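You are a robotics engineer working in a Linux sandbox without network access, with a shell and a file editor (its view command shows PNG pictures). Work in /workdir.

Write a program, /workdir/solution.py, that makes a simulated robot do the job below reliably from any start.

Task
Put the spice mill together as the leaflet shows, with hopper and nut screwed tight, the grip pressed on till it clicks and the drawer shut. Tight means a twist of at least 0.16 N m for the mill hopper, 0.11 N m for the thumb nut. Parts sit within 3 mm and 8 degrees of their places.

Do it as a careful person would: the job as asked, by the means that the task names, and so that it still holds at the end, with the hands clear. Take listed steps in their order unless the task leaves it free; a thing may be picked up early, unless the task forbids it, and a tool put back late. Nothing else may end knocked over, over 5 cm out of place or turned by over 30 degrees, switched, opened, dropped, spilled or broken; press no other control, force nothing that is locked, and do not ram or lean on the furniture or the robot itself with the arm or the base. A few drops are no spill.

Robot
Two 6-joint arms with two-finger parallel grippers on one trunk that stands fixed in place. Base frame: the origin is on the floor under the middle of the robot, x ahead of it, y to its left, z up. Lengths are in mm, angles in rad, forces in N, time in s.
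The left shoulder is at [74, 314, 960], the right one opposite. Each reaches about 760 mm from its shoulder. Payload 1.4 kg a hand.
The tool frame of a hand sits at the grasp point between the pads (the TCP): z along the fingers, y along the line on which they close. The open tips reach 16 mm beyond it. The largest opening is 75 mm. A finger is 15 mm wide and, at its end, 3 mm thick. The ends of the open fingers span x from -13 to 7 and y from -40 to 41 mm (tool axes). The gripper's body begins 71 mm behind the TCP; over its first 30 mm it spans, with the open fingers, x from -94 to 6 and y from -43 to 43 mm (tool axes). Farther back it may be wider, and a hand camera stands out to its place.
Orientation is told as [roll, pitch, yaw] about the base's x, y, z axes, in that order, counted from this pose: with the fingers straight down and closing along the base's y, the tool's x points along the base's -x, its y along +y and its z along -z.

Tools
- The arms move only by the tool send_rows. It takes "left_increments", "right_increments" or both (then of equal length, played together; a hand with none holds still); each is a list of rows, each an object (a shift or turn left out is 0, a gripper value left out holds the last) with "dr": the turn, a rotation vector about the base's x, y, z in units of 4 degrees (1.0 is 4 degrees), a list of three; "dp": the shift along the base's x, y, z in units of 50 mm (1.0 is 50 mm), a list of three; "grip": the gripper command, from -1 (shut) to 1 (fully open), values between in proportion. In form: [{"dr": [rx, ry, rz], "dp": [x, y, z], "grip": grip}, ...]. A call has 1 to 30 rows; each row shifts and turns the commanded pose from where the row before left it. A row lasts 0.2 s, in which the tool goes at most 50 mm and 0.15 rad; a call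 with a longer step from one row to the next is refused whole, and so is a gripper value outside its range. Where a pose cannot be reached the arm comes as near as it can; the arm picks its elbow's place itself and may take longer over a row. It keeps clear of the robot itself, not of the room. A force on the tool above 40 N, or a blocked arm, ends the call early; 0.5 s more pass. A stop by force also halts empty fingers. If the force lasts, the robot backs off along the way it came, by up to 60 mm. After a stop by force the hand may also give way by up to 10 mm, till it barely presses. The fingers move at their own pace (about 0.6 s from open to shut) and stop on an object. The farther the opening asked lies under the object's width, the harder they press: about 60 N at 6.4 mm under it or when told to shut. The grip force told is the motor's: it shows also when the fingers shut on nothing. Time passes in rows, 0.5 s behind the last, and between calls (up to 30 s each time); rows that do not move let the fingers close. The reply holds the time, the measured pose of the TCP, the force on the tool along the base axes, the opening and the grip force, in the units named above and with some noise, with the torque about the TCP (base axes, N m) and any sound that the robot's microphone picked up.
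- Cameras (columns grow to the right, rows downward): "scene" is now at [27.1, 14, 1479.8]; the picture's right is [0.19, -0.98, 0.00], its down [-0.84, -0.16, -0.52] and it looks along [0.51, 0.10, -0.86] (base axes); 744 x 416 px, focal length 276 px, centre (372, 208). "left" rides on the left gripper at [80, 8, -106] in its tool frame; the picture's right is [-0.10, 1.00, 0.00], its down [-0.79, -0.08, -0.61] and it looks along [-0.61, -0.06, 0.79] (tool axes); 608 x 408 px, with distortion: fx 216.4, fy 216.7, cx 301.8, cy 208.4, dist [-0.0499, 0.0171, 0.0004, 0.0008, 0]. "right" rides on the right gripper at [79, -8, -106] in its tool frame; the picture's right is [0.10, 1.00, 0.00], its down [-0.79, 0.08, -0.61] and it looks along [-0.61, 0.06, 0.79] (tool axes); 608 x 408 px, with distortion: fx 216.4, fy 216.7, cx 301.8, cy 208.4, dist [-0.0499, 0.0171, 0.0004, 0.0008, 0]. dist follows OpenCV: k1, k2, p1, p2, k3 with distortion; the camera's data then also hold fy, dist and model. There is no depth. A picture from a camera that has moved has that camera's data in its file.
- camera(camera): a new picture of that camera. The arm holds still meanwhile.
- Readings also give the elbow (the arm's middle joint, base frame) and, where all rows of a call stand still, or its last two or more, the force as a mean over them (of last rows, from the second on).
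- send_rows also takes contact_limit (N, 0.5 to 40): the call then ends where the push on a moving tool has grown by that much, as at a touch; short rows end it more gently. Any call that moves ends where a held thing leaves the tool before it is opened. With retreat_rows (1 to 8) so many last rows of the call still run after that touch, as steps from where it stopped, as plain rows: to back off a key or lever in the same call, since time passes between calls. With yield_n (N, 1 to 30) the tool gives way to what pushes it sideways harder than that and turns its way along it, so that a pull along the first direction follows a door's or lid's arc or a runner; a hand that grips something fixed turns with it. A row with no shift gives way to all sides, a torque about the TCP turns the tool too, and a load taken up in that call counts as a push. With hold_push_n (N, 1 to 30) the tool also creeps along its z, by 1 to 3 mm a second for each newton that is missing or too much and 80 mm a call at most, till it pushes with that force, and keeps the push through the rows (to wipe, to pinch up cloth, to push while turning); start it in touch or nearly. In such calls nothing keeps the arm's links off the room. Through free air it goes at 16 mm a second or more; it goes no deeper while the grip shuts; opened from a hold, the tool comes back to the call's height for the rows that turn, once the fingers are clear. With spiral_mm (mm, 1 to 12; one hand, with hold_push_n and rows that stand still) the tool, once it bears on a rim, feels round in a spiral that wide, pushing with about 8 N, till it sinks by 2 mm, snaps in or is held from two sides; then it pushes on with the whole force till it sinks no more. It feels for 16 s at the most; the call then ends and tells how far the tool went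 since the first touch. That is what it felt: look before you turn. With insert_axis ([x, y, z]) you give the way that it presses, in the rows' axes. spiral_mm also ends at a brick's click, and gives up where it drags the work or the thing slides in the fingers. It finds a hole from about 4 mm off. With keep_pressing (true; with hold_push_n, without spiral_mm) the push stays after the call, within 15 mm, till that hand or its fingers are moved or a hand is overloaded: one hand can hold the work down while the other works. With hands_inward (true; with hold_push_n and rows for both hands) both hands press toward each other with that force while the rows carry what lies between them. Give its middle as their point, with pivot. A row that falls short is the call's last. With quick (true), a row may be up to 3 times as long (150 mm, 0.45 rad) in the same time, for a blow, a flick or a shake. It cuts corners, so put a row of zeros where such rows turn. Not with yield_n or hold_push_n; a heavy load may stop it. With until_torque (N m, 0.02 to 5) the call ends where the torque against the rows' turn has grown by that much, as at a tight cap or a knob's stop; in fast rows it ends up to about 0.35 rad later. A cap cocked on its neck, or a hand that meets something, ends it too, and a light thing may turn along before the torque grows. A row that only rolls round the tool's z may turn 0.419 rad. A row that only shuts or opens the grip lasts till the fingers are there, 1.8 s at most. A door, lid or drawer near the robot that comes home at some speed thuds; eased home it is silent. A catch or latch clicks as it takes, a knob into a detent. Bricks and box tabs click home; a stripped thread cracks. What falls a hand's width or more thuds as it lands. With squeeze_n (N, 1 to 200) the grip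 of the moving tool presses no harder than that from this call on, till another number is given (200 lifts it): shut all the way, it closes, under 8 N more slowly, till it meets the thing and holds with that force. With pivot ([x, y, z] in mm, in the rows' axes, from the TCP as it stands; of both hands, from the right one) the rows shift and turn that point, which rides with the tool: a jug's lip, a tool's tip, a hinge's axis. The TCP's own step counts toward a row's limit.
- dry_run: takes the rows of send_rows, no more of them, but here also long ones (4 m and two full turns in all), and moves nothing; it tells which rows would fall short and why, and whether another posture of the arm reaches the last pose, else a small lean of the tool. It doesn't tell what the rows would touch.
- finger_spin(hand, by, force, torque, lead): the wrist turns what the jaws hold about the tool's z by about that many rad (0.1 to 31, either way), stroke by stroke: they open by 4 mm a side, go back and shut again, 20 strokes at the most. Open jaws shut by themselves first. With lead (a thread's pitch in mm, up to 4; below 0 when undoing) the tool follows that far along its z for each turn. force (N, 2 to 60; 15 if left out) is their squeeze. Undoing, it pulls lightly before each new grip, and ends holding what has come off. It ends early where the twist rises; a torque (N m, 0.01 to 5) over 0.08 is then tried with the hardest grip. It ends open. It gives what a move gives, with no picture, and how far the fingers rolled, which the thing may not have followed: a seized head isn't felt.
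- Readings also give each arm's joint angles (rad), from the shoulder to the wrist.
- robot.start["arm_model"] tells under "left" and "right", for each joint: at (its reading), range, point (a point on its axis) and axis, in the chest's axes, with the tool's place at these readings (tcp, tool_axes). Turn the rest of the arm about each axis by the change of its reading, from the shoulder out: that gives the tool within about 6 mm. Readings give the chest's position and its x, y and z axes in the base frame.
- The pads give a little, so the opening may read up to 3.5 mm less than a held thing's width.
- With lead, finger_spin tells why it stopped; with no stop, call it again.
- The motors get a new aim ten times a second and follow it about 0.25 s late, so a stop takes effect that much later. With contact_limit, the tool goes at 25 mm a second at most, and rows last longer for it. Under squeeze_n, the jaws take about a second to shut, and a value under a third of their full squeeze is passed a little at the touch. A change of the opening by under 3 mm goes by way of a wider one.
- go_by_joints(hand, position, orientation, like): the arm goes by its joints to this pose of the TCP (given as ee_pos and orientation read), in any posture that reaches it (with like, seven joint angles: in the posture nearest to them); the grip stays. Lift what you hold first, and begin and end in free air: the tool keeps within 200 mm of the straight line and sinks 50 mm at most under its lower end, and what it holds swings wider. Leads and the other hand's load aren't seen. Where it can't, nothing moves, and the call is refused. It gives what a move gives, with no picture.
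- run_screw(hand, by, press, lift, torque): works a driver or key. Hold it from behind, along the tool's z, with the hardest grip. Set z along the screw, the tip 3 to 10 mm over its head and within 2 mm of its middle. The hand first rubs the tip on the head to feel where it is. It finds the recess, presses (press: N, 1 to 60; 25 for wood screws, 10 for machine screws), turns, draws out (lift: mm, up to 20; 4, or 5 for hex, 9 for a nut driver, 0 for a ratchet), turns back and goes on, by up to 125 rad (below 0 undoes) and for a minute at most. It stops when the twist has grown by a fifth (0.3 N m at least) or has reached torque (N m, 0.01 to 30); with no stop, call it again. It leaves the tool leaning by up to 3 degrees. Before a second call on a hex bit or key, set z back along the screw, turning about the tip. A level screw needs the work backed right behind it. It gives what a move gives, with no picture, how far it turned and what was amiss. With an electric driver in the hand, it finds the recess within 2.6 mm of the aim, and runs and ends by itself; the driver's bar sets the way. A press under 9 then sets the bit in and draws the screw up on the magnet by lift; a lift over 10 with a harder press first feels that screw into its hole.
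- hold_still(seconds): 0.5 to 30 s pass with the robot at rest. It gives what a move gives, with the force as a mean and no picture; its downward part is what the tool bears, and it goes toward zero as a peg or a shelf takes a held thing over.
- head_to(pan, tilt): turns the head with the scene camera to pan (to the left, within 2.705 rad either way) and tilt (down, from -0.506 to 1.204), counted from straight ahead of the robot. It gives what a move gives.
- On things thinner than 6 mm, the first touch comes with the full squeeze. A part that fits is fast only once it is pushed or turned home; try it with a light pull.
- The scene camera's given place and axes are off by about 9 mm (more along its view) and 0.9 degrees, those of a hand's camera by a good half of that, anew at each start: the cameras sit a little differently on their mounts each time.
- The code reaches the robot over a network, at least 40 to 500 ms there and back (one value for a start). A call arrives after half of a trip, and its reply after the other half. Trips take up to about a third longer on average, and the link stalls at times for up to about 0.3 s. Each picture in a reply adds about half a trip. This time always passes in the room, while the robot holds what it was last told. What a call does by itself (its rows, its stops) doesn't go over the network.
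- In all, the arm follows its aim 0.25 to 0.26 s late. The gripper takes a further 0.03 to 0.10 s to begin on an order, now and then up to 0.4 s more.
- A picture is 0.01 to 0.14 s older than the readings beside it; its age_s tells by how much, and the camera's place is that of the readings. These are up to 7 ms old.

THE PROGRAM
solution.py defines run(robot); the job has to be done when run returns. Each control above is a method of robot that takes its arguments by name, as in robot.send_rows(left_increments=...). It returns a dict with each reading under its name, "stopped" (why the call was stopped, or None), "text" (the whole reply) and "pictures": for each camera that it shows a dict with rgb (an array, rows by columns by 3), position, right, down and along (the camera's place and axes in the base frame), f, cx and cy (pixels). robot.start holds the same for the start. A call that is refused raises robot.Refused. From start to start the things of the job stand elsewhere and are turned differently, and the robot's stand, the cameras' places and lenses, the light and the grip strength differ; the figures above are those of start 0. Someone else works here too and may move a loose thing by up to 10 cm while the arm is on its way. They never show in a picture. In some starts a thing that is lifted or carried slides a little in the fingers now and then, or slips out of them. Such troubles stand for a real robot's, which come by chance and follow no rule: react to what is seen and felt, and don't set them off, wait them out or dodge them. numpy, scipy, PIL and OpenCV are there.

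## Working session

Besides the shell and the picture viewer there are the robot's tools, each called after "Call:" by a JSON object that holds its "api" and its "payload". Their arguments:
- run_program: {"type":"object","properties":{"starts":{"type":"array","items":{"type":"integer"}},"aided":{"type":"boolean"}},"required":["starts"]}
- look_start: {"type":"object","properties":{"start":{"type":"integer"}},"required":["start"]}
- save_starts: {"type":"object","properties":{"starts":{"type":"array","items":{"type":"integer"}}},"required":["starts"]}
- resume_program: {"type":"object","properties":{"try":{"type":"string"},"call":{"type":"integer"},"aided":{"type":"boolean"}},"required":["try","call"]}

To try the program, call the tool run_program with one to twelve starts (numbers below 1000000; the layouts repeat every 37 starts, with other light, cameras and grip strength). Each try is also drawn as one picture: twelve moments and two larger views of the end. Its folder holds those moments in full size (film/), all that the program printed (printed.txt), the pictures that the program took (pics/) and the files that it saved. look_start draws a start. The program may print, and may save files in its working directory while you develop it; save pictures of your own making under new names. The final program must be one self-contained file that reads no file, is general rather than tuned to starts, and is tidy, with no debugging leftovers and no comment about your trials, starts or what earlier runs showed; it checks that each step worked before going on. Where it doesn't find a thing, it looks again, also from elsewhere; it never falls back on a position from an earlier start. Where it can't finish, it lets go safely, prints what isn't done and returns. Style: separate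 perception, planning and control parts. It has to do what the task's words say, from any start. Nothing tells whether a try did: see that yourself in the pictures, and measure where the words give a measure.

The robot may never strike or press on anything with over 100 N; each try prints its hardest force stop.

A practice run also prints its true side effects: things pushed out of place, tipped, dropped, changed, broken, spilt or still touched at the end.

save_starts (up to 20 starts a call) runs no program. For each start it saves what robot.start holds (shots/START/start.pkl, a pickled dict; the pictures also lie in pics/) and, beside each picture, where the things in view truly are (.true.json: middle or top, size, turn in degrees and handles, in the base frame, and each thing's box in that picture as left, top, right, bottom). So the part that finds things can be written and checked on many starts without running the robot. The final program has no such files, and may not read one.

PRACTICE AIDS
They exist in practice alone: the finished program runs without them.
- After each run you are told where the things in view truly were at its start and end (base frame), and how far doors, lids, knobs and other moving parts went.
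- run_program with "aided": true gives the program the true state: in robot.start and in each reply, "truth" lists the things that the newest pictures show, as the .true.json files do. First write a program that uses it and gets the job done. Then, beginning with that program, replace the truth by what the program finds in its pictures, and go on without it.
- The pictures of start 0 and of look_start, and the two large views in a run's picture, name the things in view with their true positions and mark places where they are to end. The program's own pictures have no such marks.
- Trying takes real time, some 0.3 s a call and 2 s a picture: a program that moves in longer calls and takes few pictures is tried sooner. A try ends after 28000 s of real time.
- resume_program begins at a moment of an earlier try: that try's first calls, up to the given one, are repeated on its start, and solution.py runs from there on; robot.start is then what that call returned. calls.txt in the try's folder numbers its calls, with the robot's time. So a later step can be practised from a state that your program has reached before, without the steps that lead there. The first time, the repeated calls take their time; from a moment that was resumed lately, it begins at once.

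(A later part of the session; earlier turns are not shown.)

```bash
cd /workdir; cat src/p3_perception.py
```

```text
# ======================================================================================
# Perception
# ======================================================================================

# Each material's colour relative to the board: log brightness, redness and blueness,
# then the spread of these three.
PALETTE = {
    CREAM: (-0.05, 0.00, 0.00, 0.20, 0.025, 0.030),
    SLATE: (-0.33, -0.015, 0.03, 0.20, 0.025, 0.030),
    BLACK: (-1.55, -0.01, 0.06, 0.36, 0.040, 0.055),
    REDWOOD: (-1.15, 0.50, -0.25, 0.33, 0.070, 0.075),
    BEECH: (-0.70, 0.22, -0.34, 0.33, 0.050, 0.085),
    BRASS: (-1.05, 0.26, -1.00, 0.45, 0.085, 0.300),
    RED: (-1.10, 0.95, -0.07, 0.30, 0.190, 0.060),
    IRON: (-1.00, 0.01, -0.015, 0.28, 0.028, 0.038),
    STEEL: (-0.55, 0.02, -0.01, 0.20, 0.032, 0.038),
}


def colour_features(rgb, white):
    logs = np.log(rgb / white + 0.03)
    return np.stack([logs.mean(-1), logs[..., 0] - logs[..., 1], logs[..., 2] - logs[..., 1]], -1)


def camera_frame(picture):
    axes = np.array([picture["right"], picture["down"], picture["along"]], float).T
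    return pose(picture["position"], Rotation.from_matrix(axes).as_matrix())


class View:
    """A picture, the pose it was taken from, and the parts of the robot that stand in it."""

    def __init__(self, picture):
        self.rgb = np.asarray(picture["rgb"], np.float32)
        self.given = self.frame = camera_frame(picture)
        self.focal = np.array([picture["f"], picture.get("fy", picture["f"])])
        self.centre = np.array([picture["cx"], picture["cy"]])
        self.lens = np.array(picture.get("dist", np.zeros(5)), float)
        self.own_hand, self.balls = [], np.zeros((0, 4))
        self.white = self.likeness = self.plain = None

    def seen_from(self, frame):
        other = copy.copy(self)
        other.frame = frame
        return other

    def project(self, points):
        """Pixels of points in the camera's frame."""
        x, y = np.moveaxis(points[..., :2] / np.maximum(points[..., 2:], 1e-3), -1, 0)
        k1, k2, p1, p2, _ = self.lens
        r = x * x + y * y
        gain = 1 + r * (k1 + k2 * r)
        return self.centre + self.focal * np.stack([x * gain + 2 * p1 * x * y + p2 * (r + 2 * x * x),
                                                    y * gain + 2 * p2 * x * y + p1 * (r + 2 * y * y)], -1)

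    def rays(self, pixels):
        matrix = np.array([[self.focal[0], 0, self.centre[0]], [0, self.focal[1], self.centre[1]], Z])
        flat = cv2.undistortPoints(pixels.reshape(-1, 1, 2).astype(float), matrix, self.lens)[:, 0]
        return unit(np.c_[flat, np.ones(len(flat))])

    def inside(self, pixels, border=3):
        return ((pixels > border) & (pixels < np.array(self.rgb.shape[1::-1]) - 1 - border)).all(-1)

    def cast(self, things, rays):
        back = inv(self.frame)
        return cast([(shape, back @ frame) for shape, frame in things] + self.own_hand, rays)

    def open_to(self, points, others):
        """Which points, in the camera's frame, are in the picture with nothing before them."""
        seen = self.inside(self.project(points))
        rays, ranges = unit(points[seen]), norm(points[seen], axis=-1)
        clear = self.cast(others, rays)[0] > ranges
        for *centre, radius in self.balls:
            along = rays @ centre
            clear &= (np.dot(centre, centre) - along ** 2 > radius ** 2) | (along < 0) | (along > ranges)
        seen[seen] = clear
        return seen

    def free_for(self, shape, points, others):
        """Which points are open to view and not before something of this shape's colours."""
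        flat = points.reshape(-1, 3)
        behind = np.isin(self.cast(others, unit(flat))[2], shape.materials)
        return (self.open_to(flat, others) & ~behind).reshape(points.shape[:-1])

    @staticmethod
    def sample(image, pixels, method=cv2.INTER_LINEAR):
        grid = pixels.astype(np.float32).reshape(len(pixels), -1, 2)
        values = cv2.remap(image, grid, None, method, borderMode=cv2.BORDER_REPLICATE)
        return values.reshape(pixels.shape[:-1] + image.shape[2:])

    def balance(self, board, usual=None):
        """Takes the board as white, and rates every pixel's likeness to each material."""
        grid = np.mgrid[-160:161:10, -310:311:10, 0:1].reshape(3, -1).T
        points = apply(inv(self.frame) @ board, grid)
        pixels = self.project(points[self.open_to(points, [])])
        self.white = usual
        if len(pixels) > 150 or usual is None:
            colours = self.sample(self.rgb, pixels) if len(pixels) else self.rgb.reshape(-1, 3)
            ranked = colours[np.argsort(colours.sum(1))]
            self.white = np.median(ranked[len(ranked) * 6 // 10:], axis=0)
        features = colour_features(cv2.GaussianBlur(self.rgb, (0, 0), 0.6), self.white)
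        odds = np.full((len(PALETTE) + 1,) + features.shape[:2], 0.3, np.float32)
        for material, row in PALETTE.items():
            mean, spread = np.float32(row).reshape(2, 3)
            odds[material] = (1 + (((features - mean) / spread) ** 2).sum(-1) / 5) ** -4 / spread.prod()
        self.likeness = like = odds / odds.max(0)
        like[BLACK], like[IRON] = np.maximum(like[[BLACK, IRON]], 0.45 * like[[IRON, BLACK]])
        like[BRASS] = np.maximum(like[BRASS], 0.35 * like[BEECH])
        self.plain = like[[CREAM, SLATE, STEEL]].max(0)


def spread(shift, turn, axes=np.eye(3), lever=(0, 0, 0)):
    """Covariance of a step: shifts and turns along these axes, the turns about a point that
    lies `lever` short of the thing's middle."""
    mixing = np.kron(np.eye(2), axes)
    mixing[:3, 3:] = np.cross(axes.T, lever).T
    return mixing * np.r_[shift * np.ones(3), turn * np.ones(3)] ** 2 @ mixing.T


def outline(view, shape, frame, others):
    """Visible edge points of a thing: places in the camera's frame, pixels, normals in the
    picture, and the materials on both sides."""
    relative = inv(view.frame) @ frame
    pixel = norm(apply(relative, shape.middle)) / view.focal[0]
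    spacing = max(2.5 * pixel, shape.radius / 25)
    edges = [edge for solid in shape.solids for edge in solid.edges(inv(relative)[:3, 3], spacing)]
    points = apply(relative, np.vstack([edge[0] for edge in edges]))
    tangents = np.vstack([edge[1] for edge in edges]) @ relative[:3, :3].T
    things = [(shape, frame)] + others
    seen = view.open_to(points - 0.4 * unit(points), things)
    points, pixels = points[seen], view.project(points[seen])
    if not len(points):
        return points, pixels, pixels, np.zeros((2, 0), int)
    normals = unit(view.project(points + 0.1 * tangents[seen]) - pixels)[:, ::-1] * [1, -1]
    sides = view.cast(things, view.rays(np.vstack([pixels - 0.8 * normals, pixels + 0.8 * normals])))
    depth, facing, material, owner = (side.reshape(2, len(points), -1).squeeze(-1) if side.ndim == 1
                                      else side.reshape(2, -1, 3) for side in sides)
    depth = np.minimum(depth, 1e6)
    real = ((material[0] != material[1]) | ((facing[0] * facing[1]).sum(1) < 0.8)
            | (abs(depth[0] - depth[1]) > 4 + 3 * pixel)) & (owner == 0).any(0)
    real &= ~((owner > 0) & (depth < norm(points, axis=1) + 1)).any(0)
    real &= (owner[0] == owner[1]) | (material[0] != material[1])
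    return points[real], pixels[real], normals[real], material[:, real]


def edge_peaks(view, pixels, normals, materials, reach):
    """Along each normal: where the picture has edges, and how well each suits the materials."""
    steps = np.arange(-reach - 3, reach + 3.01, 0.5)
    line = pixels[:, None] + steps[:, None] * normals[:, None]
    aside = normals[:, None, ::-1] * [1, -1]
    profile = sum(view.sample(view.rgb, line + k * aside, cv2.INTER_CUBIC) for k in (-1, 0, 1)) / 3
    profile = ndimage.gaussian_filter1d(profile, 1.0, axis=1)
    slope = norm(profile[:, 2:] - profile[:, :-2], axis=2) / np.sqrt(3)
    before, here, after = slope[:, 3:-5], slope[:, 4:-4], slope[:, 5:-3]
    strength = (here / (0.04 * profile[:, 5:-5].mean(2) + 2.5)) ** 2
    weight = np.where((here > before) & (here >= after), strength / (1 + strength), 0)
    weight *= np.minimum(1, 2 * here / (here.max(1, keepdims=True) + 1e-6))
    width, height = np.array(view.rgb.shape[1::-1]) - 1
    columns, rows = np.moveaxis(np.clip(line.round().astype(int), 0, [width, height]), -1, 0)
    for material, part in zip(materials, (np.s_[:, 1:-9], np.s_[:, 9:-1])):
        like = view.likeness[material[:, None], rows, columns][part]
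        weight *= np.where(material[:, None] == UNKNOWN, 1, 0.3 + 0.7 * like)
    finer = 0.25 * (before - after) / np.minimum(before - 2 * here + after, -1e-6)
    return steps[5:-5] + np.clip(finer, -0.5, 0.5), weight


@dataclass
class Fit:
    """A thing's pose; `support` is the share of its edges that the pictures bear out."""
    frame: np.ndarray
    support: float = 0.0
    information: np.ndarray = None
    score: float = 0.0
    floor: float = None
    play: float = 0.0
    odds: float = 1.0


def refine(sights, frame, covariance, widths=(3, 2, 1.3, 0.9, 0.8), floor=None):
    """Draws a pose onto the edges in the pictures.  `sights` are (view, shape, other things);
    the pose keeps to its prior covariance and, if given, stays standing on the floor height."""
    start, prior, body = frame, np.linalg.inv(covariance + 1e-9 * np.eye(6)), sights[0][1]
    support, information = 0.0, np.zeros((6, 6))
    for width in widths:
        middle, found = apply(frame, body.middle), []
        for view, shape, others in sights:
            points, pixels, normals, materials = outline(view, shape, frame, others)
            if len(points):
                slope = np.stack([((view.project(points + 0.01 * axis) - pixels) * normals).sum(1)
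                                  for axis in view.frame[:3, :3]], 1) / 0.01
                found.append((np.c_[slope, np.cross(apply(view.frame, points) - middle, slope)],
                              *edge_peaks(view, pixels, normals, materials, int(2.5 * width + 1.5))))
        if sum(len(rows) for rows, _, _ in found) < 8:
            return Fit(frame, 0.0, np.zeros((6, 6)))
        rows, offsets, weights = (np.vstack(column) for column in zip(*found))
        held, pull = prior.copy(), -prior @ step_between(start, frame, apply(start, body.middle))
        if floor is not None:
            held[2, 2] += 0.5
            pull[2] += 0.5 * (floor - apply(frame, body.corners)[:, 2].min())
        step = np.zeros(6)
        for _ in range(6):
            near = weights * np.exp(-0.5 * ((offsets - (rows @ step)[:, None]) / width) ** 2)
            total = near.sum(1) + 1e-9
            trust = total / (total + 0.12)
            weighted = rows.T * trust / (3 * width ** 2)
            information = weighted @ rows
            step = np.linalg.solve(information + held, weighted @ ((near * offsets).sum(1) / total) + pull)
        frame, support = stepped(frame, step, middle), trust.mean()
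    return Fit(frame, support, information)


class Window:
    """A small upright picture cut out around a point, to be matched with drawings of a thing."""
    HALF, SLIDE = 20, 13

    def __init__(self, view, shape, point, others, slide=SLIDE):
        self.view, self.shape, self.slide = view, shape, slide
        self.point = apply(inv(view.frame), point)
        self.cell = shape.radius / (self.HALF - 3)
        axes = rot(swing(Z, unit(self.point)))
        down, right = np.mgrid[-self.HALF - slide:self.HALF + slide + 1,
                               -self.HALF - slide:self.HALF + slide + 1] * self.cell
        self.grid = self.point + right[..., None] * axes[:, 0] + down[..., None] * axes[:, 1]
        pixels = view.project(self.grid)
        self.like = {m: view.sample(view.likeness[m], pixels) for m in shape.materials}
        self.clear = view.free_for(shape, self.grid, others).astype(np.float32)
        foreign = 1 - view.sample(view.plain, pixels)
        self.any = np.max([*self.like.values(), 0.5 * foreign], axis=0) * self.clear

    def match(self, frame):
        """Overlap of the thing's drawing with its colours, and the pose slid to the best one."""
        size, inner = 2 * self.HALF + 1, slice(self.slide, self.slide + 2 * self.HALF + 1)
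        drawn = cast([(self.shape, inv(self.view.frame) @ frame)],
                     unit(self.grid[inner, inner].reshape(-1, 3)))[2].reshape(size, size)
        body = (drawn > 0).astype(np.float32)
        band = cv2.dilate(body, np.ones((7, 7), np.uint8)) - body

        def summed(image, mask):
            return cv2.matchTemplate(image, mask.astype(np.float32), cv2.TM_CCORR)

        inside = sum(summed(like * self.clear, drawn == m) for m, like in self.like.items())
        area = 0.8 * summed(self.clear, body) + 0.2 * body.sum()
        shares = inside / (area + summed(self.any, band) + 1)
        row, column = np.unravel_index(shares.argmax(), shares.shape)
        ray = unit(self.view.frame[:3, :3] @ self.grid[row + self.HALF, column + self.HALF])
        return shares[row, column], ray


def overlap(view, shape, frame, others, slide=1):
    """How well the picture's colours bear out a thing at this pose."""
    return max(Window(view, shape, apply(frame, shape.middle), others, slide).match(frame)[0], 0)


def rated(fit, view, shape, others):
    """The fit with its score, in which edges and colours count alike.  Bare steel has so little
    colour that its edges count for more."""
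    share = 0.2 if shape.colour == STEEL else 0.5
    fit.score = fit.odds * fit.support ** (1 - share) * overlap(view, shape, fit.frame, others) ** share
    return fit


def right_way_up(view, part, fit, others):
    """A tube has the same outline both ways up, so its inner edges have to decide."""
    if part not in (ring, hopper):
        return fit
    reverse = refine([(view, part.shape, others)], fit.frame @ pose(2 * part.shape.middle, about(0, np.pi)),
                     spread(1, 0.01), (2, 1.3, 0.9, 0.8))
    return replace(fit, frame=reverse.frame) if reverse.support > max(fit.support + 0.045, 0.6) else fit


def standing(shape, rotation, eye, ray, floor):
    """The pose with this rotation that stands on the floor and has its middle on the ray."""
    height = floor + ((shape.middle - shape.corners) @ rotation[2]).max()
    return pose(eye + ray * (height - eye[2]) / min(ray[2], -0.05) - rotation @ shape.middle, rotation)


def board_edge(board, point):
    """How far a point lies outside the board's nearest edge, and that edge's outward direction."""
    local = apply(inv(board), point)[:2]
    beyond = abs(local) - BOARD.high[:2]
    axis = beyond.argmax()
    return beyond[axis], board[:3, axis] * np.sign(local[axis])


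def ways_to_lie(part, board, point):
    """Rotations in which a part may lie here: with the floor, the play in its tilt, and odds."""
    beyond, outward = board_edge(board, point)
    yaws = np.arange(24) * np.pi / 12
    upright = [np.eye(3)] if part.is_round else list(about(2, yaws))
    floor = BOARD_TOP if beyond < 0 else TABLE_TOP
    ways = [(rotation, floor, 0.004, 1.0) for rotation in upright]
    if part is spindle:
        in_block = norm((point - (board @ BLOCK_ON_BOARD)[:3, 3])[:2]) < 60
        ways = [(np.eye(3), floor + BLOCK_FLOOR, 0.03, 1.0 if in_block else 0.85)]
    for roll in part.rolls:
        headings = yaws[:1] if part.is_round and roll == HEAD else yaws[::2]
        ways += [(about(2, yaw) @ about(0, roll), floor, 0.04, 0.9) for yaw in headings]
    if -8 < beyond < part.shape.radius and part is not spindle:
        tilts = (0.2, 0.45, 0.75) + part.rolls[:part.is_round] if part is not drawer else (0.18,)
        ways += [(rot(tilt * np.cross(Z, outward)) @ rotation, TABLE_TOP, 0.12, 0.96)
                 for tilt in tilts for rotation in upright]
        ways += [(rotation, TABLE_TOP + BOARD_TOP - floor, 0.004, 0.98) for rotation in upright]
    return ways


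def blobs(view, shape, region, others, count):
    """Places in a region (frame, lowest and highest x and y) where the thing's main colour
    gathers in about the thing's size."""
    frame, low, high = region
    cell, height = max(3.0, shape.radius / 8), shape.middle[2] - 3
    grid = np.mgrid[low[0]:high[0]:cell, low[1]:high[1]:cell, height:height + 1][..., 0]
    grid = apply(frame, np.moveaxis(grid, 0, -1))
    points = apply(inv(view.frame), grid)
    clear, pixels = view.free_for(shape, points, others), view.project(points)
    like = view.sample(view.likeness[shape.colour], pixels) * clear
    size = 0.4 * np.prod(shape.high - shape.low) ** (1 / 3) / cell
    gathered = ndimage.gaussian_filter(like, size) - ndimage.gaussian_filter(like, 2.5 * size)
    peaks = (gathered == ndimage.maximum_filter(gathered, int(2 * size) + 1)) & clear
    peaks &= gathered > max(0.03, 0.2 * gathered.max())
    return grid[peaks][np.argsort(-gathered[peaks])[:count]]


def rest_on_floor(view, shape, guess, others):
    """Draws a guess at how a thing lies onto the picture, and scores it."""
    fit = refine([(view, shape, others)], guess.frame, spread(6, (guess.play, guess.play, 0.2)),
                 floor=guess.floor)
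    fit.floor, fit.play, fit.odds = guess.floor, guess.play, guess.odds
    return rated(fit, view, shape, others)


def detect(view, shape, ways, region, others, count):
    """Searches a region for a thing; `ways(point)` says how it may lie there."""
    eye, guesses = view.frame[:3, 3], []
    for point in blobs(view, shape, region, others, count):
        window, ray, here = Window(view, shape, point, others), unit(point - eye), []
        for rotation, floor, play, odds in ways(point):
            value, slid = window.match(standing(shape, rotation, eye, ray, floor))
            here.append(Fit(standing(shape, rotation, eye, slid, floor), score=value * odds,
                            floor=floor, play=play, odds=odds))
        here.sort(key=lambda guess: -guess.score)
        guesses += here[:5] + [guess for guess in here[5:] if guess.odds == 1][:1]
    least = 0.72 * max((guess.score for guess in guesses), default=0)
    return [rest_on_floor(view, shape, guess, others) for guess in guesses if guess.score > least]


def visibility(view, shape, frame, others):
    """The share of a thing that is open to view."""
    return view.open_to(apply(inv(view.frame) @ frame, shape.skin(shape.radius / 2)), others).mean()


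def locate(views, shape, ways, region, others, count=4):
    """The pose of a thing that all these views bear out best."""
    found = [fit for view in views for fit in detect(view, shape, ways, region, others, count)
             if within(region, apply(fit.frame, shape.middle))]
    distinct = []
    for fit in sorted(found, key=lambda fit: -fit.score):
        if len(distinct) < 7 and not any(alike(shape, fit.frame, other.frame) for other in distinct):
            distinct.append(fit)
    return max((confirmed(views, shape, fit, others) for fit in distinct),
               key=lambda fit: fit.score, default=Fit(None))


def within(region, point):
    frame, low, high = region
    local = apply(inv(frame), point)[:2]
    return (local > low - 15).all() and (local < high + 15).all()


def alike(shape, a, b):
    middles = apply(np.array([a, b]), shape.middle[None])[:, 0]
    spin = 0 if len(shape.solids) == 1 else angle_between(a[:3, 0], b[:3, 0])
    return norm(middles[0] - middles[1]) < 6 and max(angle_between(a[:3, 2], b[:3, 2]), spin) < 0.15


def confirmed(views, shape, guess, others):
    """The guess as the best-placed view has it, with the mean score of all that can see it."""
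    middle = apply(guess.frame, shape.middle)
    weights = np.array([visibility(view, shape, guess.frame, others) ** 2 * view.focal[0]
                        / norm(middle - view.frame[:3, 3]) for view in views])
    order = [index for index in np.argsort(-weights)[:3] if weights[index] > 0.1]
    if not order:
        return Fit(None)
    best = rest_on_floor(views[order[0]], shape, guess, others)
    scores = [best.score]
    for view in (views[index] for index in order[1:]):
        fit = refine([(view, shape, others)], best.frame, spread(2, 0.02), (2, 1.3, 0.9))
        scores.append(best.odds * rated(fit, view, shape, others).score)
    best.score = np.average(scores, weights=weights[order])
    return best


def track(view, shape, frame, covariance, others, slide=Window.SLIDE):
    """Finds a thing whose pose is known to within a wide covariance."""
    middle, eye = apply(frame, shape.middle), view.frame[:3, 3]
    window = Window(view, shape, middle, others, slide)
    turns = np.linalg.cholesky(covariance[3:, 3:] + 1e-12 * np.eye(3)).T
    ray = unit(middle - eye)
    steps = [np.r_[ray * np.sqrt(ray @ covariance[:3, :3] @ ray), 0, 0, 0]]
    steps += [np.r_[0, 0, 0, turn] for turn in turns if norm(turn) > 0.03]
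    guesses = []
    for step in [np.zeros(6)] + [size * step for step in steps for size in (-1.3, 1.3)]:
        guess = stepped(frame, step, middle)
        value, slid = window.match(guess)
        guesses.append((value, shifted(guess, (slid - ray) * norm(middle + step[:3] - eye))))
    guesses.sort(key=lambda guess: -guess[0])
    fits = [refine([(view, shape, others)], guess, covariance, (4, 3, 3, 2, 1.3, 0.9, 0.8))
            for _, guess in guesses[:3]]
    return max((rated(fit, view, shape, others) for fit in fits), key=lambda fit: fit.score)


def best_of(view, shape, frames, priors, others, count=2):
    """Tries many poses as they are, and refines the best; `priors(frame)` is their covariance."""
    tried = [rated(refine([(view, shape, others)], frame, np.zeros((6, 6)), (1.5,)), view, shape, others)
             for frame in frames]
    tried.sort(key=lambda fit: -fit.score * fit.support)
    fits = [rated(refine([(view, shape, others)], fit.frame, priors(fit.frame), (2, 1.3, 0.9, 0.8)),
                  view, shape, others) for fit in tried[:count]]
    return max(fits, key=lambda fit: fit.score * fit.support)


def find_fingers(views, gaps, mount):
    """The pose of the fingers in the camera's frame, from pictures with several openings."""
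    cuff = [(Shape(box((-110, 20), (-80, 80), (-90, -41), BLACK)), np.eye(4))]
    sights = [(view.seen_from(mount), fingers(gap), cuff) for view, gap in zip(views, gaps)]
    for view, _, _ in sights:
        view.own_hand = []
    fit = refine(sights, np.eye(4), spread((4, 5, 6), 0.004), (7, 6, 5, 4, 3, 2, 1.5, 1, 0.8))
    return Sighting(sights[0][0], sights[0][1], fit)


class Sighting:
    """A fit as the camera has it, with the weight that it deserves in the calibration."""

    def __init__(self, view, shape, fit, wobble=(0.7, 0.002)):
        self.given, self.middle, self.support = view.given, shape.middle, fit.support
        self.seen = inv(view.frame) @ fit.frame
        axes = np.kron(np.eye(2), view.frame[:3, :3])
        sharp = axes.T @ fit.information @ axes
        blur = spread(*wobble, lever=apply(self.seen, shape.middle))
        values, vectors = np.linalg.eigh(sharp @ np.linalg.inv(np.eye(6) + blur @ sharp))
        self.root = np.sqrt(np.maximum(values, 0))[:, None] * vectors.T

    def misfit(self, expected):
        return self.root @ step_between(expected, self.seen, apply(self.seen, self.middle))


class Calibration:
    """Finds joint errors, camera mounts and the places of case and board that best explain
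    all sightings of them."""
    MOUNT, NECK, PLACE = [4, 5, 6] + [0.005] * 3, [7] * 3 + [0.012] * 3, [30, 30, 0.05]

    def __init__(self, arms, case, board):
        self.arms, self.first = arms, {"case": case, "board": board}
        self.places, self.head = dict(self.first), np.eye(4)
        self.sightings = []
        self.scale = np.concatenate([Kinematics.SPREAD, self.MOUNT] * 2 + [self.NECK] + [self.PLACE] * 2)
        self.values = np.zeros(len(self.scale))

    def add(self, camera, thing, sighting):
        self.sightings.append((camera, thing, sighting))

    def adopt(self, values):
        blocks = iter(np.split(values * self.scale, np.cumsum([10, 6, 10, 6, 6, 3])))
        for arm in self.arms.values():
            arm.errors, step = next(blocks), next(blocks)
            arm.mount = stepped(arm.given_mount, step, arm.given_mount[:3, 3])
        self.head = stepped(np.eye(4), next(blocks), np.zeros(3))
        for (thing, frame), (x, y, yaw) in zip(self.first.items(), blocks):
            self.places[thing] = shifted(frame, [x, y, 0]) @ spun(yaw)

    def camera(self, name, given):
        """Where a camera truly is."""
        if name not in self.arms:
            return given @ self.head
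        arm = self.arms[name]
        return arm.true_pose(given @ inv(arm.given_mount)) @ arm.mount

    def misfits(self, values):
        self.adopt(values)
        return np.concatenate([values] + [
            sighting.misfit(inv(self.arms[camera].mount) if thing == "fingers"
                            else inv(self.camera(camera, sighting.given)) @ self.places[thing])
            for camera, thing, sighting in self.sightings])

    def solve(self, rounds=3):
        """Gauss-Newton steps in which sightings that disagree with the rest count for less."""
        count = len(self.values)
        for index in range(rounds):
            misfits = self.misfits(self.values)
            slopes = np.array([self.misfits(self.values + 1e-4 * nudge) - misfits
                               for nudge in np.eye(count)]).T / 1e-4
            step, weights = np.zeros(count), np.ones(len(misfits))
            for _ in range(6):
                step = np.linalg.lstsq(slopes * weights[:, None], -misfits * weights, rcond=None)[0]
                left = ((misfits + slopes @ step)[count:].reshape(-1, 6) ** 2).sum(1)
                weights[count:] = np.repeat((1 + left / 15) ** -0.5, 6)
            self.values = self.values + step
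        return norm(self.misfits(self.values)[count:].reshape(-1, 6), axis=1)


def find_board(view):
    """The board is the bright rectangle of known size on the table."""
    cell = 4.0
    grid = np.moveaxis(np.mgrid[40:900:cell, -750:850:cell, BOARD_TOP:BOARD_TOP + 1][..., 0], 0, -1)
    bright = np.log(view.sample(view.rgb.mean(2), view.project(apply(inv(view.frame), grid))) + 10)
    slopes = np.array(np.gradient(ndimage.gaussian_filter(bright, 1.5)))
    slopes /= norm(slopes, axis=0) + 0.01
    offsets = np.moveaxis(np.mgrid[-100:101, -100:101, 0:1][..., 0], 0, -1) * cell
    best = (-np.inf, None)
    for yaw in np.radians(np.arange(-30, 31, 1.5)):
        inside = (abs(offsets @ about(2, yaw))[..., :2] < BOARD.high[:2]).all(-1).astype(float)
        votes = sum(cv2.filter2D(slope, -1, kernel, borderType=cv2.BORDER_CONSTANT)
                    for slope, kernel in zip(slopes, np.gradient(inside)))
        if votes.max() > best[0]:
            best = (votes.max(), pose(grid.reshape(-1, 3)[votes.argmax()], about(2, yaw)))
    view.balance(best[1])
    return refine([(view, BOARD, [])], best[1], spread(10, 0.015), (4, 3, 2, 1.3, 0.9))


def levelled(frame, height=BOARD_TOP):
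    return pose([*frame[:2, 3], height], about(2, heading(frame[:3, 0])))
```

```bash
cd /workdir; ls runs | tail -14; grep -v '^[23]' runs/029_start130/log.txt | cut -c3-230 | tail -40; echo ------; grep -v '^[23]' runs/029_start143/log.txt | cut -c3-230 | tail -60
```

```text
028_start97
028_start99
029_start114
029_start119
029_start120
029_start121
029_start122
029_start125
029_start128
029_start130
029_start133
029_start136
029_start143
029_start144
   5s c3 #0 board 0.84 case 0.81
  76s c34 #10 calibrated max misfit 3.4 mean 2.0 case [406.8 168.1 752. ] err [ 2.8 -4.9  0.4]
 100s c45 #15 find drawer 0.73 (0.72) at [247.  27. 773.] tilt 0 |true err [-3.3 -0.6 -0.6] tilt 0 dyaw 0.3
 100s c45 #15 find hopper 0.78 (0.75) at [278. 317. 777.] tilt 0 |true err [-2.7  2.7  0.1] tilt 0
 100s c45 #15 find cover 0.71 (0.72) at [379. 516. 757.] tilt 14 |true err [ 1.1  8.  -0.4] tilt 16
 100s c45 #15 find crank 0.62 (0.80) at [398. -24. 767.] tilt 0 |true err [-1.  -1.9  1. ] tilt 0 dyaw 0.1
 100s c45 #15 find collar 0.77 (0.84) at [238. 255. 757.] tilt 0 |true err [-2.8  2.   0.3] tilt 0
 100s c45 #15 find thumb nut 0.77 (0.82) at [ 298. -109.  762.] tilt 0 |true err [-2.7 -1.5  0.4] tilt 0
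 100s c45 #15 find grip 0.82 (0.78) at [221. 190. 772.] tilt 0 |true err [-2.9  1.4  0.7] tilt 0
 100s c45 #15 find ring burr 0.62 (0.45) at [280. 485. 765.] tilt 0 |true err [1.5 3.6 1. ] tilt 0
 100s c46 #16 MOVE grip right ASIDE hold (0, 0, 29) pitch 45>45 gap 46 cost 4.0 to [445.  47. 752.]
 139s c50 #17 close grip 0.79 (0.80) at [222. 188. 775.] tilt 0 |true err [-1.8  0.2  4. ] tilt 0
 144s c54 #17 picked gap 26.4 miss [-0.2  0.4 -0.3]
 151s c58 #18 held 0.74 [-0.4  0.4  0.7] [ 0.3 -0.2 -0. ]; wide 0.74 [-1.   0.4  0.8] [ 0.3 -0.4 -2.3] |true err [-0.4 -2.8  1.9] tilt 1 own tilt 0.5
 162s c64 #19 MOVE drawer right mount hold (0, 10, 26) pitch 15>15 gap 74 cost 3.5 to [254. 157. 763.]
 170s c67 #20 close drawer 0.70 (0.77) at [247.  26. 776.] tilt 0 |true err [-3.5 -1.   2.1] tilt 0 dyaw 0.4
 174s c70 #20 picked gap 55.9 miss [0.1 0.6 0. ]
 183s c75 #21 held 0.69 [-0.4 -0.1  1.2] [-0.2 -0.4 -0.4]; wide 0.69 [-0.5 -0.2  1.3] [-0.3 -0.4 -0.5] |true err [-0.4 -0.4  2.6] tilt 1 dyaw 0.0 own tilt 0.6
 183s c75 #21 mill 0.83 [ 0.8 -0.4  1.9] [-0.03  0.01  0.54]
 191s c78 #21 drawer out 63.2 way 7 F [-2.0, -2.3, -0.6]
 197s c82 #21 STOP stopped in row 5 (right hand): the held thing left the tool; the commanded pose is now the measured one heard None
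 197s c82 #21 SETBACK the right arm stopped: stopped in row 5 (right hand): the held thing left the tool; the commanded pose is now the measured one
 207s c87 #22 mill 0.83 [-2.4 -0.2  2.9] [0.04 0.1  0.3 ]
 207s c87 #22 knob right gap 34 p0 left 16: seen 0.51 [   3.1 -121.6   10.8], thought out 63.2
 211s c91 #22 SETBACK the fingers met something on their way down
 216s c96 #23 mill 0.78 [ 0.8 -1.4  2.6] [ 0.04  0.07 -0.04]
 216s c96 #23 knob right gap 34 p0 left 16: seen 0.54 [   3.4 -121.6   10.3], thought out 63.2
 223s c102 #23 SETBACK the fingers met something on their way down
 228s c107 #24 mill 0.78 [ 0.  -1.5  2.8] [ 0.03  0.05 -0.13]
 228s c107 #24 knob right gap 34 p0 left 16: seen 0.53 [   3.5 -121.5   10.8], thought out 63.2
 235s c113 #24 SETBACK the fingers met something on their way down
 240s c118 #25 mill 0.83 [ 0.3 -1.2  3.1] [0.04 0.09 0.04]
 240s c118 #25 knob right gap 34 p0 left 16: seen 0.54 [   3.1 -121.6   10.7], thought out 63.2
 244s c121 #25 SETBACK the fingers met something on their way down
 244s c121 #25 ABORT setbacks
 253s c124 #25 END cpu 59 rss 438
------
 770s c422 #85 find crank 0.55 (0.62) at [587. 536. 754.] tilt 0 |true err [ 12.9 599.1  -8.1] tilt 90 dyaw -122.0
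 782s c425 #86 find crank 0.49 (0.48) at [574. -49. 766.] tilt 0 |true err [ 0.3 13.6  3.7] tilt 90 dyaw 0.8
 787s c427 #87 find crank 0.28 (0.41) at [697. 173. 773.] tilt 28 |true err [123.1 236.2  11.1] tilt 90 dyaw 175.9
 792s c429 #88 find crank 0.27 (0.39) at [563. 363. 777.] tilt 52 |true err [-11.  426.3  15.3] tilt 90 dyaw 40.6
 798s c431 #89 find crank 0.18 (0.15) at [560. 363. 775.] tilt 52 |true err [-13.3 426.1  13.1] tilt 90 dyaw 35.7
 798s c431 #89 SETBACK the crank is not to be found
 812s c436 #91 mill 0.76 [-0.2 -1.1  1.2] [-0.16  0.11 -0.1 ]
 812s c436 #91 on mill? crank 0.10 [  1.2  -0.6 151.5]
 814s c438 #92 find crank 0.49 (0.53) at [579. -53. 766.] tilt 0 |true err [ 4.7 10.2  4.2] tilt 90 dyaw -4.7
 816s c440 #93 find crank 0.50 (0.51) at [576. -53. 767.] tilt 0 |true err [2.4 9.5 4.8] tilt 90 dyaw -5.0
 821s c443 #94 find crank 0.50 (0.52) at [576. -52. 767.] tilt 0 |true err [ 2.  10.4  5.1] tilt 90 dyaw 178.4
 826s c445 #95 find crank 0.52 (0.52) at [586. -54. 765.] tilt 0 |true err [11.8  9.   3.1] tilt 90 dyaw 173.3
 832s c448 #96 find crank 0.50 (0.50) at [574. -48. 766.] tilt 0 |true err [ 0.7 14.9  4.1] tilt 90 dyaw -5.1
 837s c450 #97 find crank 0.51 (0.50) at [574. -49. 766.] tilt 0 |true err [ 0.5 14.1  4.4] tilt 90 dyaw 178.4
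 843s c452 #98 find crank 0.56 (0.62) at [587. 538. 754.] tilt 0 |true err [ 13.1 601.   -8.4] tilt 90 dyaw -123.1
 843s c452 #98 MOVE crank left ASIDE hold (0, 0, 9) pitch 30>30 gap 38 cost 12.4 to [369. 146. 752.]
 857s c456 #99 close crank 0.20 (0.17) at [583. 536. 754.] tilt 0 |true err [  9.5 598.6  -8.4] tilt 90 dyaw -130.3
 857s c456 #99 RIVAL crank 0.22 (0.17) at [602. 533. 754.] tilt 0 |true err [ 28.  595.9  -8.4] tilt 90 dyaw -15.7
 868s c461 #101 find crank 0.25 (0.28) at [597. 560. 754.] tilt 0 |true err [ 23.2 623.   -8.1] tilt 90 dyaw 21.2
 871s c463 #102 find crank 0.21 (0.24) at [671. 531. 754.] tilt 0 |true err [ 97.3 594.2  -7.9] tilt 90 dyaw 170.1
 876s c465 #103 find crank 0.26 (0.42) at [674. 195. 775.] tilt 31 |true err [100.4 257.7  12.8] tilt 90 dyaw -20.0
 882s c467 #104 find crank 0.23 (0.42) at [674. 195. 775.] tilt 31 |true err [100.4 257.7  12.8] tilt 90 dyaw -20.0
 888s c469 #105 find crank 0.27 (0.62) at [678. 194. 779.] tilt 39 |true err [104.6 257.2  16.7] tilt 90 dyaw -163.1
 892s c471 #106 find crank 0.34 (0.66) at [690. 179. 778.] tilt 37 |true err [116.5 242.1  15.7] tilt 90 dyaw -17.2
 899s c474 #107 find crank 0.44 (0.52) at [578. -57. 766.] tilt 0 |true err [4.1 6.3 3.8] tilt 90 dyaw 174.5
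 905s c476 #108 find crank 0.44 (0.52) at [578. -57. 766.] tilt 0 |true err [4.1 6.3 3.8] tilt 90 dyaw 174.5
 916s c479 #109 find crank 0.51 (0.64) at [572. -64. 764.] tilt 124 |true err [-2.1 -0.7  2.2] tilt 90 dyaw 1.9
 921s c481 #110 find crank 0.51 (0.50) at [577. -50. 765.] tilt 0 |true err [ 3.3 13.4  3.4] tilt 90 dyaw 178.8
 927s c483 #111 find crank 0.56 (0.64) at [585. 536. 753.] tilt 0 |true err [ 10.9 599.2  -8.6] tilt 90 dyaw -119.0
 927s c483 #111 MOVE crank left ASIDE hold (24, 0, 8) pitch 30>30 gap 29 cost 14.5 to [462. 321. 752.]
 942s c487 #112 close crank 0.18 (0.14) at [583. 536. 753.] tilt 0 |true err [  9.1 599.4  -8.7] tilt 90 dyaw -113.7
 942s c487 #112 RIVAL crank 0.22 (0.17) at [619. 555. 753.] tilt 0 |true err [ 44.9 617.7  -8.8] tilt 90 dyaw -28.4
 952s c492 #114 find crank 0.23 (0.23) at [599. 548. 754.] tilt 0 |true err [ 25.  610.6  -7.9] tilt 90 dyaw 8.7
 956s c494 #115 find crank 0.23 (0.21) at [644. 527. 754.] tilt 0 |true err [ 70.  589.8  -7.9] tilt 90 dyaw -0.4
 961s c496 #116 find crank 0.26 (0.43) at [670. 151. 782.] tilt 45 |true err [ 96.5 213.4  20.1] tilt 90 dyaw 0.4
 968s c498 #117 find crank 0.22 (0.43) at [670. 151. 782.] tilt 45 |true err [ 96.5 213.4  20.1] tilt 90 dyaw 0.4
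 973s c500 #118 find crank 0.33 (0.56) at [692. 169. 777.] tilt 37 |true err [118.4 232.1  15. ] tilt 90 dyaw 35.5
 977s c502 #119 find crank 0.33 (0.65) at [691. 177. 778.] tilt 38 |true err [117.4 240.3  15.6] tilt 90 dyaw -21.5
 983s c505 #120 find crank 0.44 (0.50) at [580. -55. 766.] tilt 0 |true err [6.1 8.1 3.9] tilt 90 dyaw 174.9
 988s c507 #121 find crank 0.44 (0.50) at [580. -55. 766.] tilt 0 |true err [6.1 8.1 3.9] tilt 90 dyaw 174.9
1000s c510 #122 find crank 0.53 (0.56) at [572. -58. 767.] tilt 0 |true err [-2.1  5.   4.5] tilt 90 dyaw -0.3
1005s c512 #123 find crank 0.51 (0.53) at [575. -47. 766.] tilt 0 |true err [ 1.4 16.3  3.8] tilt 90 dyaw 179.9
1010s c514 #124 find crank 0.53 (0.57) at [586. 538. 754.] tilt 0 |true err [ 12.2 600.6  -8.5] tilt 90 dyaw -120.9
1016s c516 #125 find crank 0.53 (0.57) at [586. 538. 754.] tilt 0 |true err [ 12.2 600.6  -8.5] tilt 90 dyaw -120.9
1016s c516 #125 SETBACK the crank is not to be found
1028s c521 #127 find crank 0.23 (0.22) at [650. 542. 754.] tilt 0 |true err [ 76.  604.7  -7.6] tilt 90 dyaw 4.3
1032s c523 #128 find crank 0.21 (0.24) at [676. 527. 754.] tilt 0 |true err [101.8 590.3  -7.9] tilt 90 dyaw 159.0
1037s c525 #129 find crank 0.25 (0.41) at [673. 195. 775.] tilt 31 |true err [ 99.7 258.3  13.1] tilt 90 dyaw -18.2
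1043s c527 #130 find crank 0.22 (0.41) at [673. 195. 775.] tilt 31 |true err [ 99.7 258.3  13.1] tilt 90 dyaw -18.2
1049s c529 #131 find crank 0.27 (0.61) at [679. 194. 779.] tilt 39 |true err [105.4 257.1  16.8] tilt 90 dyaw -163.5
1053s c531 #132 find crank 0.29 (0.43) at [698. 204. 754.] tilt 0 |true err [124.6 266.7  -8. ] tilt 90 dyaw -78.1
1060s c534 #133 find crank 0.44 (0.53) at [577. -56. 766.] tilt 0 |true err [3.4 6.5 4. ] tilt 90 dyaw 174.3
1066s c536 #134 find crank 0.44 (0.53) at [577. -56. 766.] tilt 0 |true err [3.4 6.5 4. ] tilt 90 dyaw 174.3
1078s c539 #135 find crank 0.51 (0.54) at [574. -56. 766.] tilt 0 |true err [-0.3  7.   3.9] tilt 90 dyaw 179.8
1082s c541 #136 find crank 0.51 (0.57) at [570. -45. 766.] tilt 0 |true err [-3.7 17.9  3.8] tilt 90 dyaw -178.6
1087s c543 #137 find crank 0.54 (0.61) at [588. 524. 754.] tilt 0 |true err [ 14.7 586.5  -8.2] tilt 90 dyaw -121.6
1093s c545 #138 find crank 0.54 (0.61) at [588. 524. 754.] tilt 0 |true err [ 14.7 586.5  -8.2] tilt 90 dyaw -121.6
1093s c545 #138 SETBACK the crank is not to be found
1093s c545 #138 ABORT setbacks
1101s c547 #138 END cpu 260 rss 258
```

```bash
cd /workdir; cat dev/spy.py; cat dev/rp.py; cat dev/cl.py
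```

```text
"""development logging only"""
import numpy as np,pickle,time,cv2
G=None;job=None;truth={};n=0;now=0;calls=0;last=None;LOG=[]
np.set_printoptions(precision=2,suppress=True,linewidth=200)
NM={'drawer':'spice drawer','ring burr':'ring burr','spindle':'burr spindle','hopper':'mill hopper','cover':'hopper cover','collar':'thrust collar','crank':'mill crank','thumb nut':'thumb nut','grip':'crank grip'}
def log(t,level=1):
    s='%4.0fs c%d #%d %s'%(now,calls,n-1,t)
    open('log.txt','a').write('%d %s\n'%(level,s))
def note(r):
    for t in r.get('truth') or []: truth[t['name']]=dict(t,pic=n)
def reply(body,r):
    global now,calls
    now=r['time'];calls+=1
    if r['stopped'] and 'torque' not in r['stopped'] or r.get('heard'): log('STOP %s heard %s'%(r['stopped'],r.get('heard')))
    with open('calls.pkl','ab') as f: pickle.dump(dict(t=now,c=calls,**{h:dict(cmd=a.command,pose=a.read_pose,F=a.reading('ft_force'),M=a.reading('torque'),gap=a.gap,part=a.part and a.part.name) for h,a in body.arms.items()}),f)
    if now>LIMIT: abort('time')
LIMIT=1400;SETBACKS=5;aborted=False;setbacks=0
def abort(why):
    global aborted
    if not aborted: aborted=True;log('ABORT '+why);raise G['Impasse']('development limit: '+why)
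def setback(s):
    global setbacks
    setbacks+=1;log('SETBACK %s'%s)
    if setbacks>=SETBACKS: abort('setbacks')
def picture(body,cam,r):
    global n,last,calls
    note(r);n+=1;calls+=1;last=r['pictures'][cam]
def view(body,cam,v):
    W=job.world
    d=dict(pic=last,cam=cam,frame=v.frame,balls=v.balls,white=v.white,gap=body.arms[cam].gap if cam!='scene' else None,truth=dict(truth),
      board=W.board,case=W.case,table=None,turn=W.crank_turn,loose={p.name:(f.frame,f.floor,f.play) for p,f in W.loose.items()},mounted={p.name:f for p,f in W.mounted.items()},
      arms={h:dict(pose=a.pose,mount=a.kin.mount,errors=a.kin.errors,given=a.kin.given_mount,base=a.kin.given_base,part=a.part and a.part.name,grasp=a.grasp,gap=a.gap) for h,a in body.arms.items()})
    pickle.dump(d,open('view_%03d.pkl'%(n-1),'wb'))
def tw(W):
    T=truth.get('spice mill case')
    if T is None: return None
    return W.case@G['inv'](G['pose'](np.r_[T['centre'][:2],752],G['about'](2,np.radians(T['yaw'])))@G['pose']([0,5,0]))
def versus(W,p,F):
    t=truth.get(NM[p.name]);M=tw(W)
    if t is None or M is None: return ''
    e=G['apply'](F,p.shape.middle)-G['apply'](M,t['centre'])
    y='' if p.is_round else ' dyaw %.1f'%G['wrap'](np.degrees(G['heading'](F[:3,0])-G['heading'](M[:3,0]))-t['yaw'],360)
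    return ' |true%s err %s tilt %s%s'%('' if t['pic']==n-1 else '(old)',e.round(1),t['tilt'],y)
def tilt(F): return np.degrees(np.arccos(np.clip(F[2,2],-1,1)))
def calibrated(body,W,mis):
    T=truth.get('spice mill case');log('calibrated max misfit %.1f mean %.1f case %s'%(mis.max(),mis.mean(),W.case[:3,3].round(1))+(' err %s'%(G['apply'](W.case,G['CASE'].middle)-T['centre']).round(1) if T else ''))
def found(W,p,f,tag):
    if f.frame is None: log('%s %s NONE'%(tag,p.name));return
    log('%s %s %.2f (%.2f) at %s tilt %.0f'%(tag,p.name,f.score,f.support,G['apply'](f.frame,p.shape.middle).round(),tilt(f.frame))+versus(W,p,f.frame))
def move(m):
    T=m.start@m.grasp.frame
    log('MOVE %s %s %s hold %s pitch %.0f>%.0f gap %.0f cost %.1f to %s'%(m.part.name,m.arm,'mount' if m.mounts else 'ASIDE',m.grasp.hold.point,np.degrees(np.arctan2(-T[2,0],-T[2,2])),np.degrees(m.grasp.pitch),m.grasp.gap,m.cost,m.end[:3,3].round()))
def picked(W,a,miss): log('picked gap %.1f miss %s'%(a.gap,miss.round(1)))
def rel(a,A,B,p):
    c=a.pose[:3,1];h=G['unit'](np.cross(c,[0,0,1]));X=np.array([h,c,np.cross(h,c)]);s=G['step_between'](A,B,G['apply'](A,p.shape.middle))
    return '%s %s'%((X@s[:3]).round(1),np.degrees(X@s[3:]).round(1))
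def held(W,a,E,f,s):
    p=a.part;log('held %.2f %s; wide %.2f %s'%(f.score,rel(a,E,f.frame,p),s.score,rel(a,E,s.frame,p))+versus(W,p,f.frame)+' own tilt %.1f'%tilt(f.frame))
def mill(W,a,f):
    s=G['step_between'](W.case,f.frame,G['apply'](W.case,[0,0,130]));log('mill %.2f %s %s'%(f.support,s[:3].round(1),np.degrees(s[3:]).round(2)))
def verified(W,p,f,off,t):
    T=truth.get(NM[p.name]);s=''
    if T: s=' |true foot %.1f (seat %.1f) tilt %s'%(T['foot_top_z'][0]-752,p.seat[2,3],T['tilt'])
    log('VERIFY %s %.2f off %s tilt %.1f'%(p.name,f.score,off.round(1),np.degrees(t))+s)
def crank(W,case,f):
    F=G['inv'](case)@f.frame;T=truth.get('mill crank');C=truth.get('spice mill case')
    log('crank seen %.2f (%.2f) turn %.1f pin %s'%(f.score,f.support,np.degrees(G['heading'](F[:3,0])),G['apply'](F,[70,0,0]).round(1))+(' |true %.0f'%G['wrap'](T['yaw']-C['yaw'],360) if T and C else ''))
def end(j): import resource;log('END cpu %.0f rss %.0f'%(time.process_time(),resource.getrusage(resource.RUSAGE_SELF).ru_maxrss/1e3))
"""offline replay of view_NNN.pkl"""
from lib import *
import lib,pickle,glob,os,time
from sv import tile
from data import draw,label,NAMES
np.set_printoptions(precision=2,suppress=True,linewidth=170)
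BY={p.name:p for p in PARTS}
def rundir(run): return glob.glob(f'/workdir/runs/{run}*')[0] if '_' not in run else f'/workdir/runs/{run}'
def get(run,i):
    d=pickle.load(open(f'{rundir(run)}/view_{i:03d}.pkl','rb'))
    v=View(d['pic']);v.frame=d['frame'];v.balls=d['balls']
    if d['cam']!='scene': v.own_hand=[(hand_shape(round(d['gap'])),inv(d['arms'][d['cam']]['mount']))]
    W=World();W.board,W.case,W.crank_turn=d['board'],d['case'],d['turn']
    W.loose={BY[n]:Fit(f[0],floor=f[1],play=f[2]) for n,f in d['loose'].items()};W.mounted={BY[n]:f for n,f in d['mounted'].items()}
    v.balance(W.board,d['white'])
    return v,W,d
def held(d):
    return [(BY[a['part']].shape,a['pose']@inv(a['grasp'])) for a in d['arms'].values() if a['part']]
if __name__=='__main__':
    import sys
    # rp.py out cols size mode run:idx,...   mode: full | mill | raw
    out,cols,size,mode=sys.argv[1],int(sys.argv[2]),int(sys.argv[3]),sys.argv[4];ims=[]
    for a in sys.argv[5:]:
        run,idx=a.split(':')
        for t in idx.split(','):
            for i in range(int(t.split('-')[0]),int(t.split('-')[-1])+1):
                v,W,d=get(run,i)
                th=[t for t in W.things() if t[0] is not LEAFLET]+held(d)
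                if mode=='raw': im=draw(v,[],size,False)
                elif mode=='full': im=draw(v,th,size,False)
                elif mode=='mill': im=draw(v,[(CASE,W.case)]+[(p.shape,W.case@f) for p,f in W.mounted.items()]+held(d),size)
                elif mode=='held': im=draw(v,held(d),size,pad=25)
                else: im=draw(v,[(BY[mode].shape,W.loose[BY[mode]].frame)],size,pad=30)
                ims.append(label(im,f'{run} {i} {d["cam"]}'))
    tile(ims,cols,out)
"""cl.py run arm c0 c1 : calls"""
from lib import *
import pickle,sys
np.set_printoptions(precision=1,suppress=True,linewidth=200)
def calls(run):
    o=[]
    with open(f'/workdir/runs/{run}/calls.pkl','rb') as f:
        while True:
            try: o.append(pickle.load(f))
            except EOFError: return o
if __name__=='__main__':
    run,h,a,b=sys.argv[1:5];k=Kinematics(np.array([60.,300*SIDES[h],960]),np.eye(4))
    for c in calls(run):
        if int(a)<=c['c']<=int(b):
            d=c[h];s=step_between(d['cmd'],d['pose'],d['cmd'][:3,3])
            print(c['c'],'%.0f'%c['t'],d['pose'][:3,3],'q',np.degrees(k.inverse(d['pose'])).round().astype(int),'off',s[:3],np.degrees(s[3:]),'F',d['F'],'Mz',d['M'][2],'gap',d['gap'],(d['part'] or '')[:4])
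```

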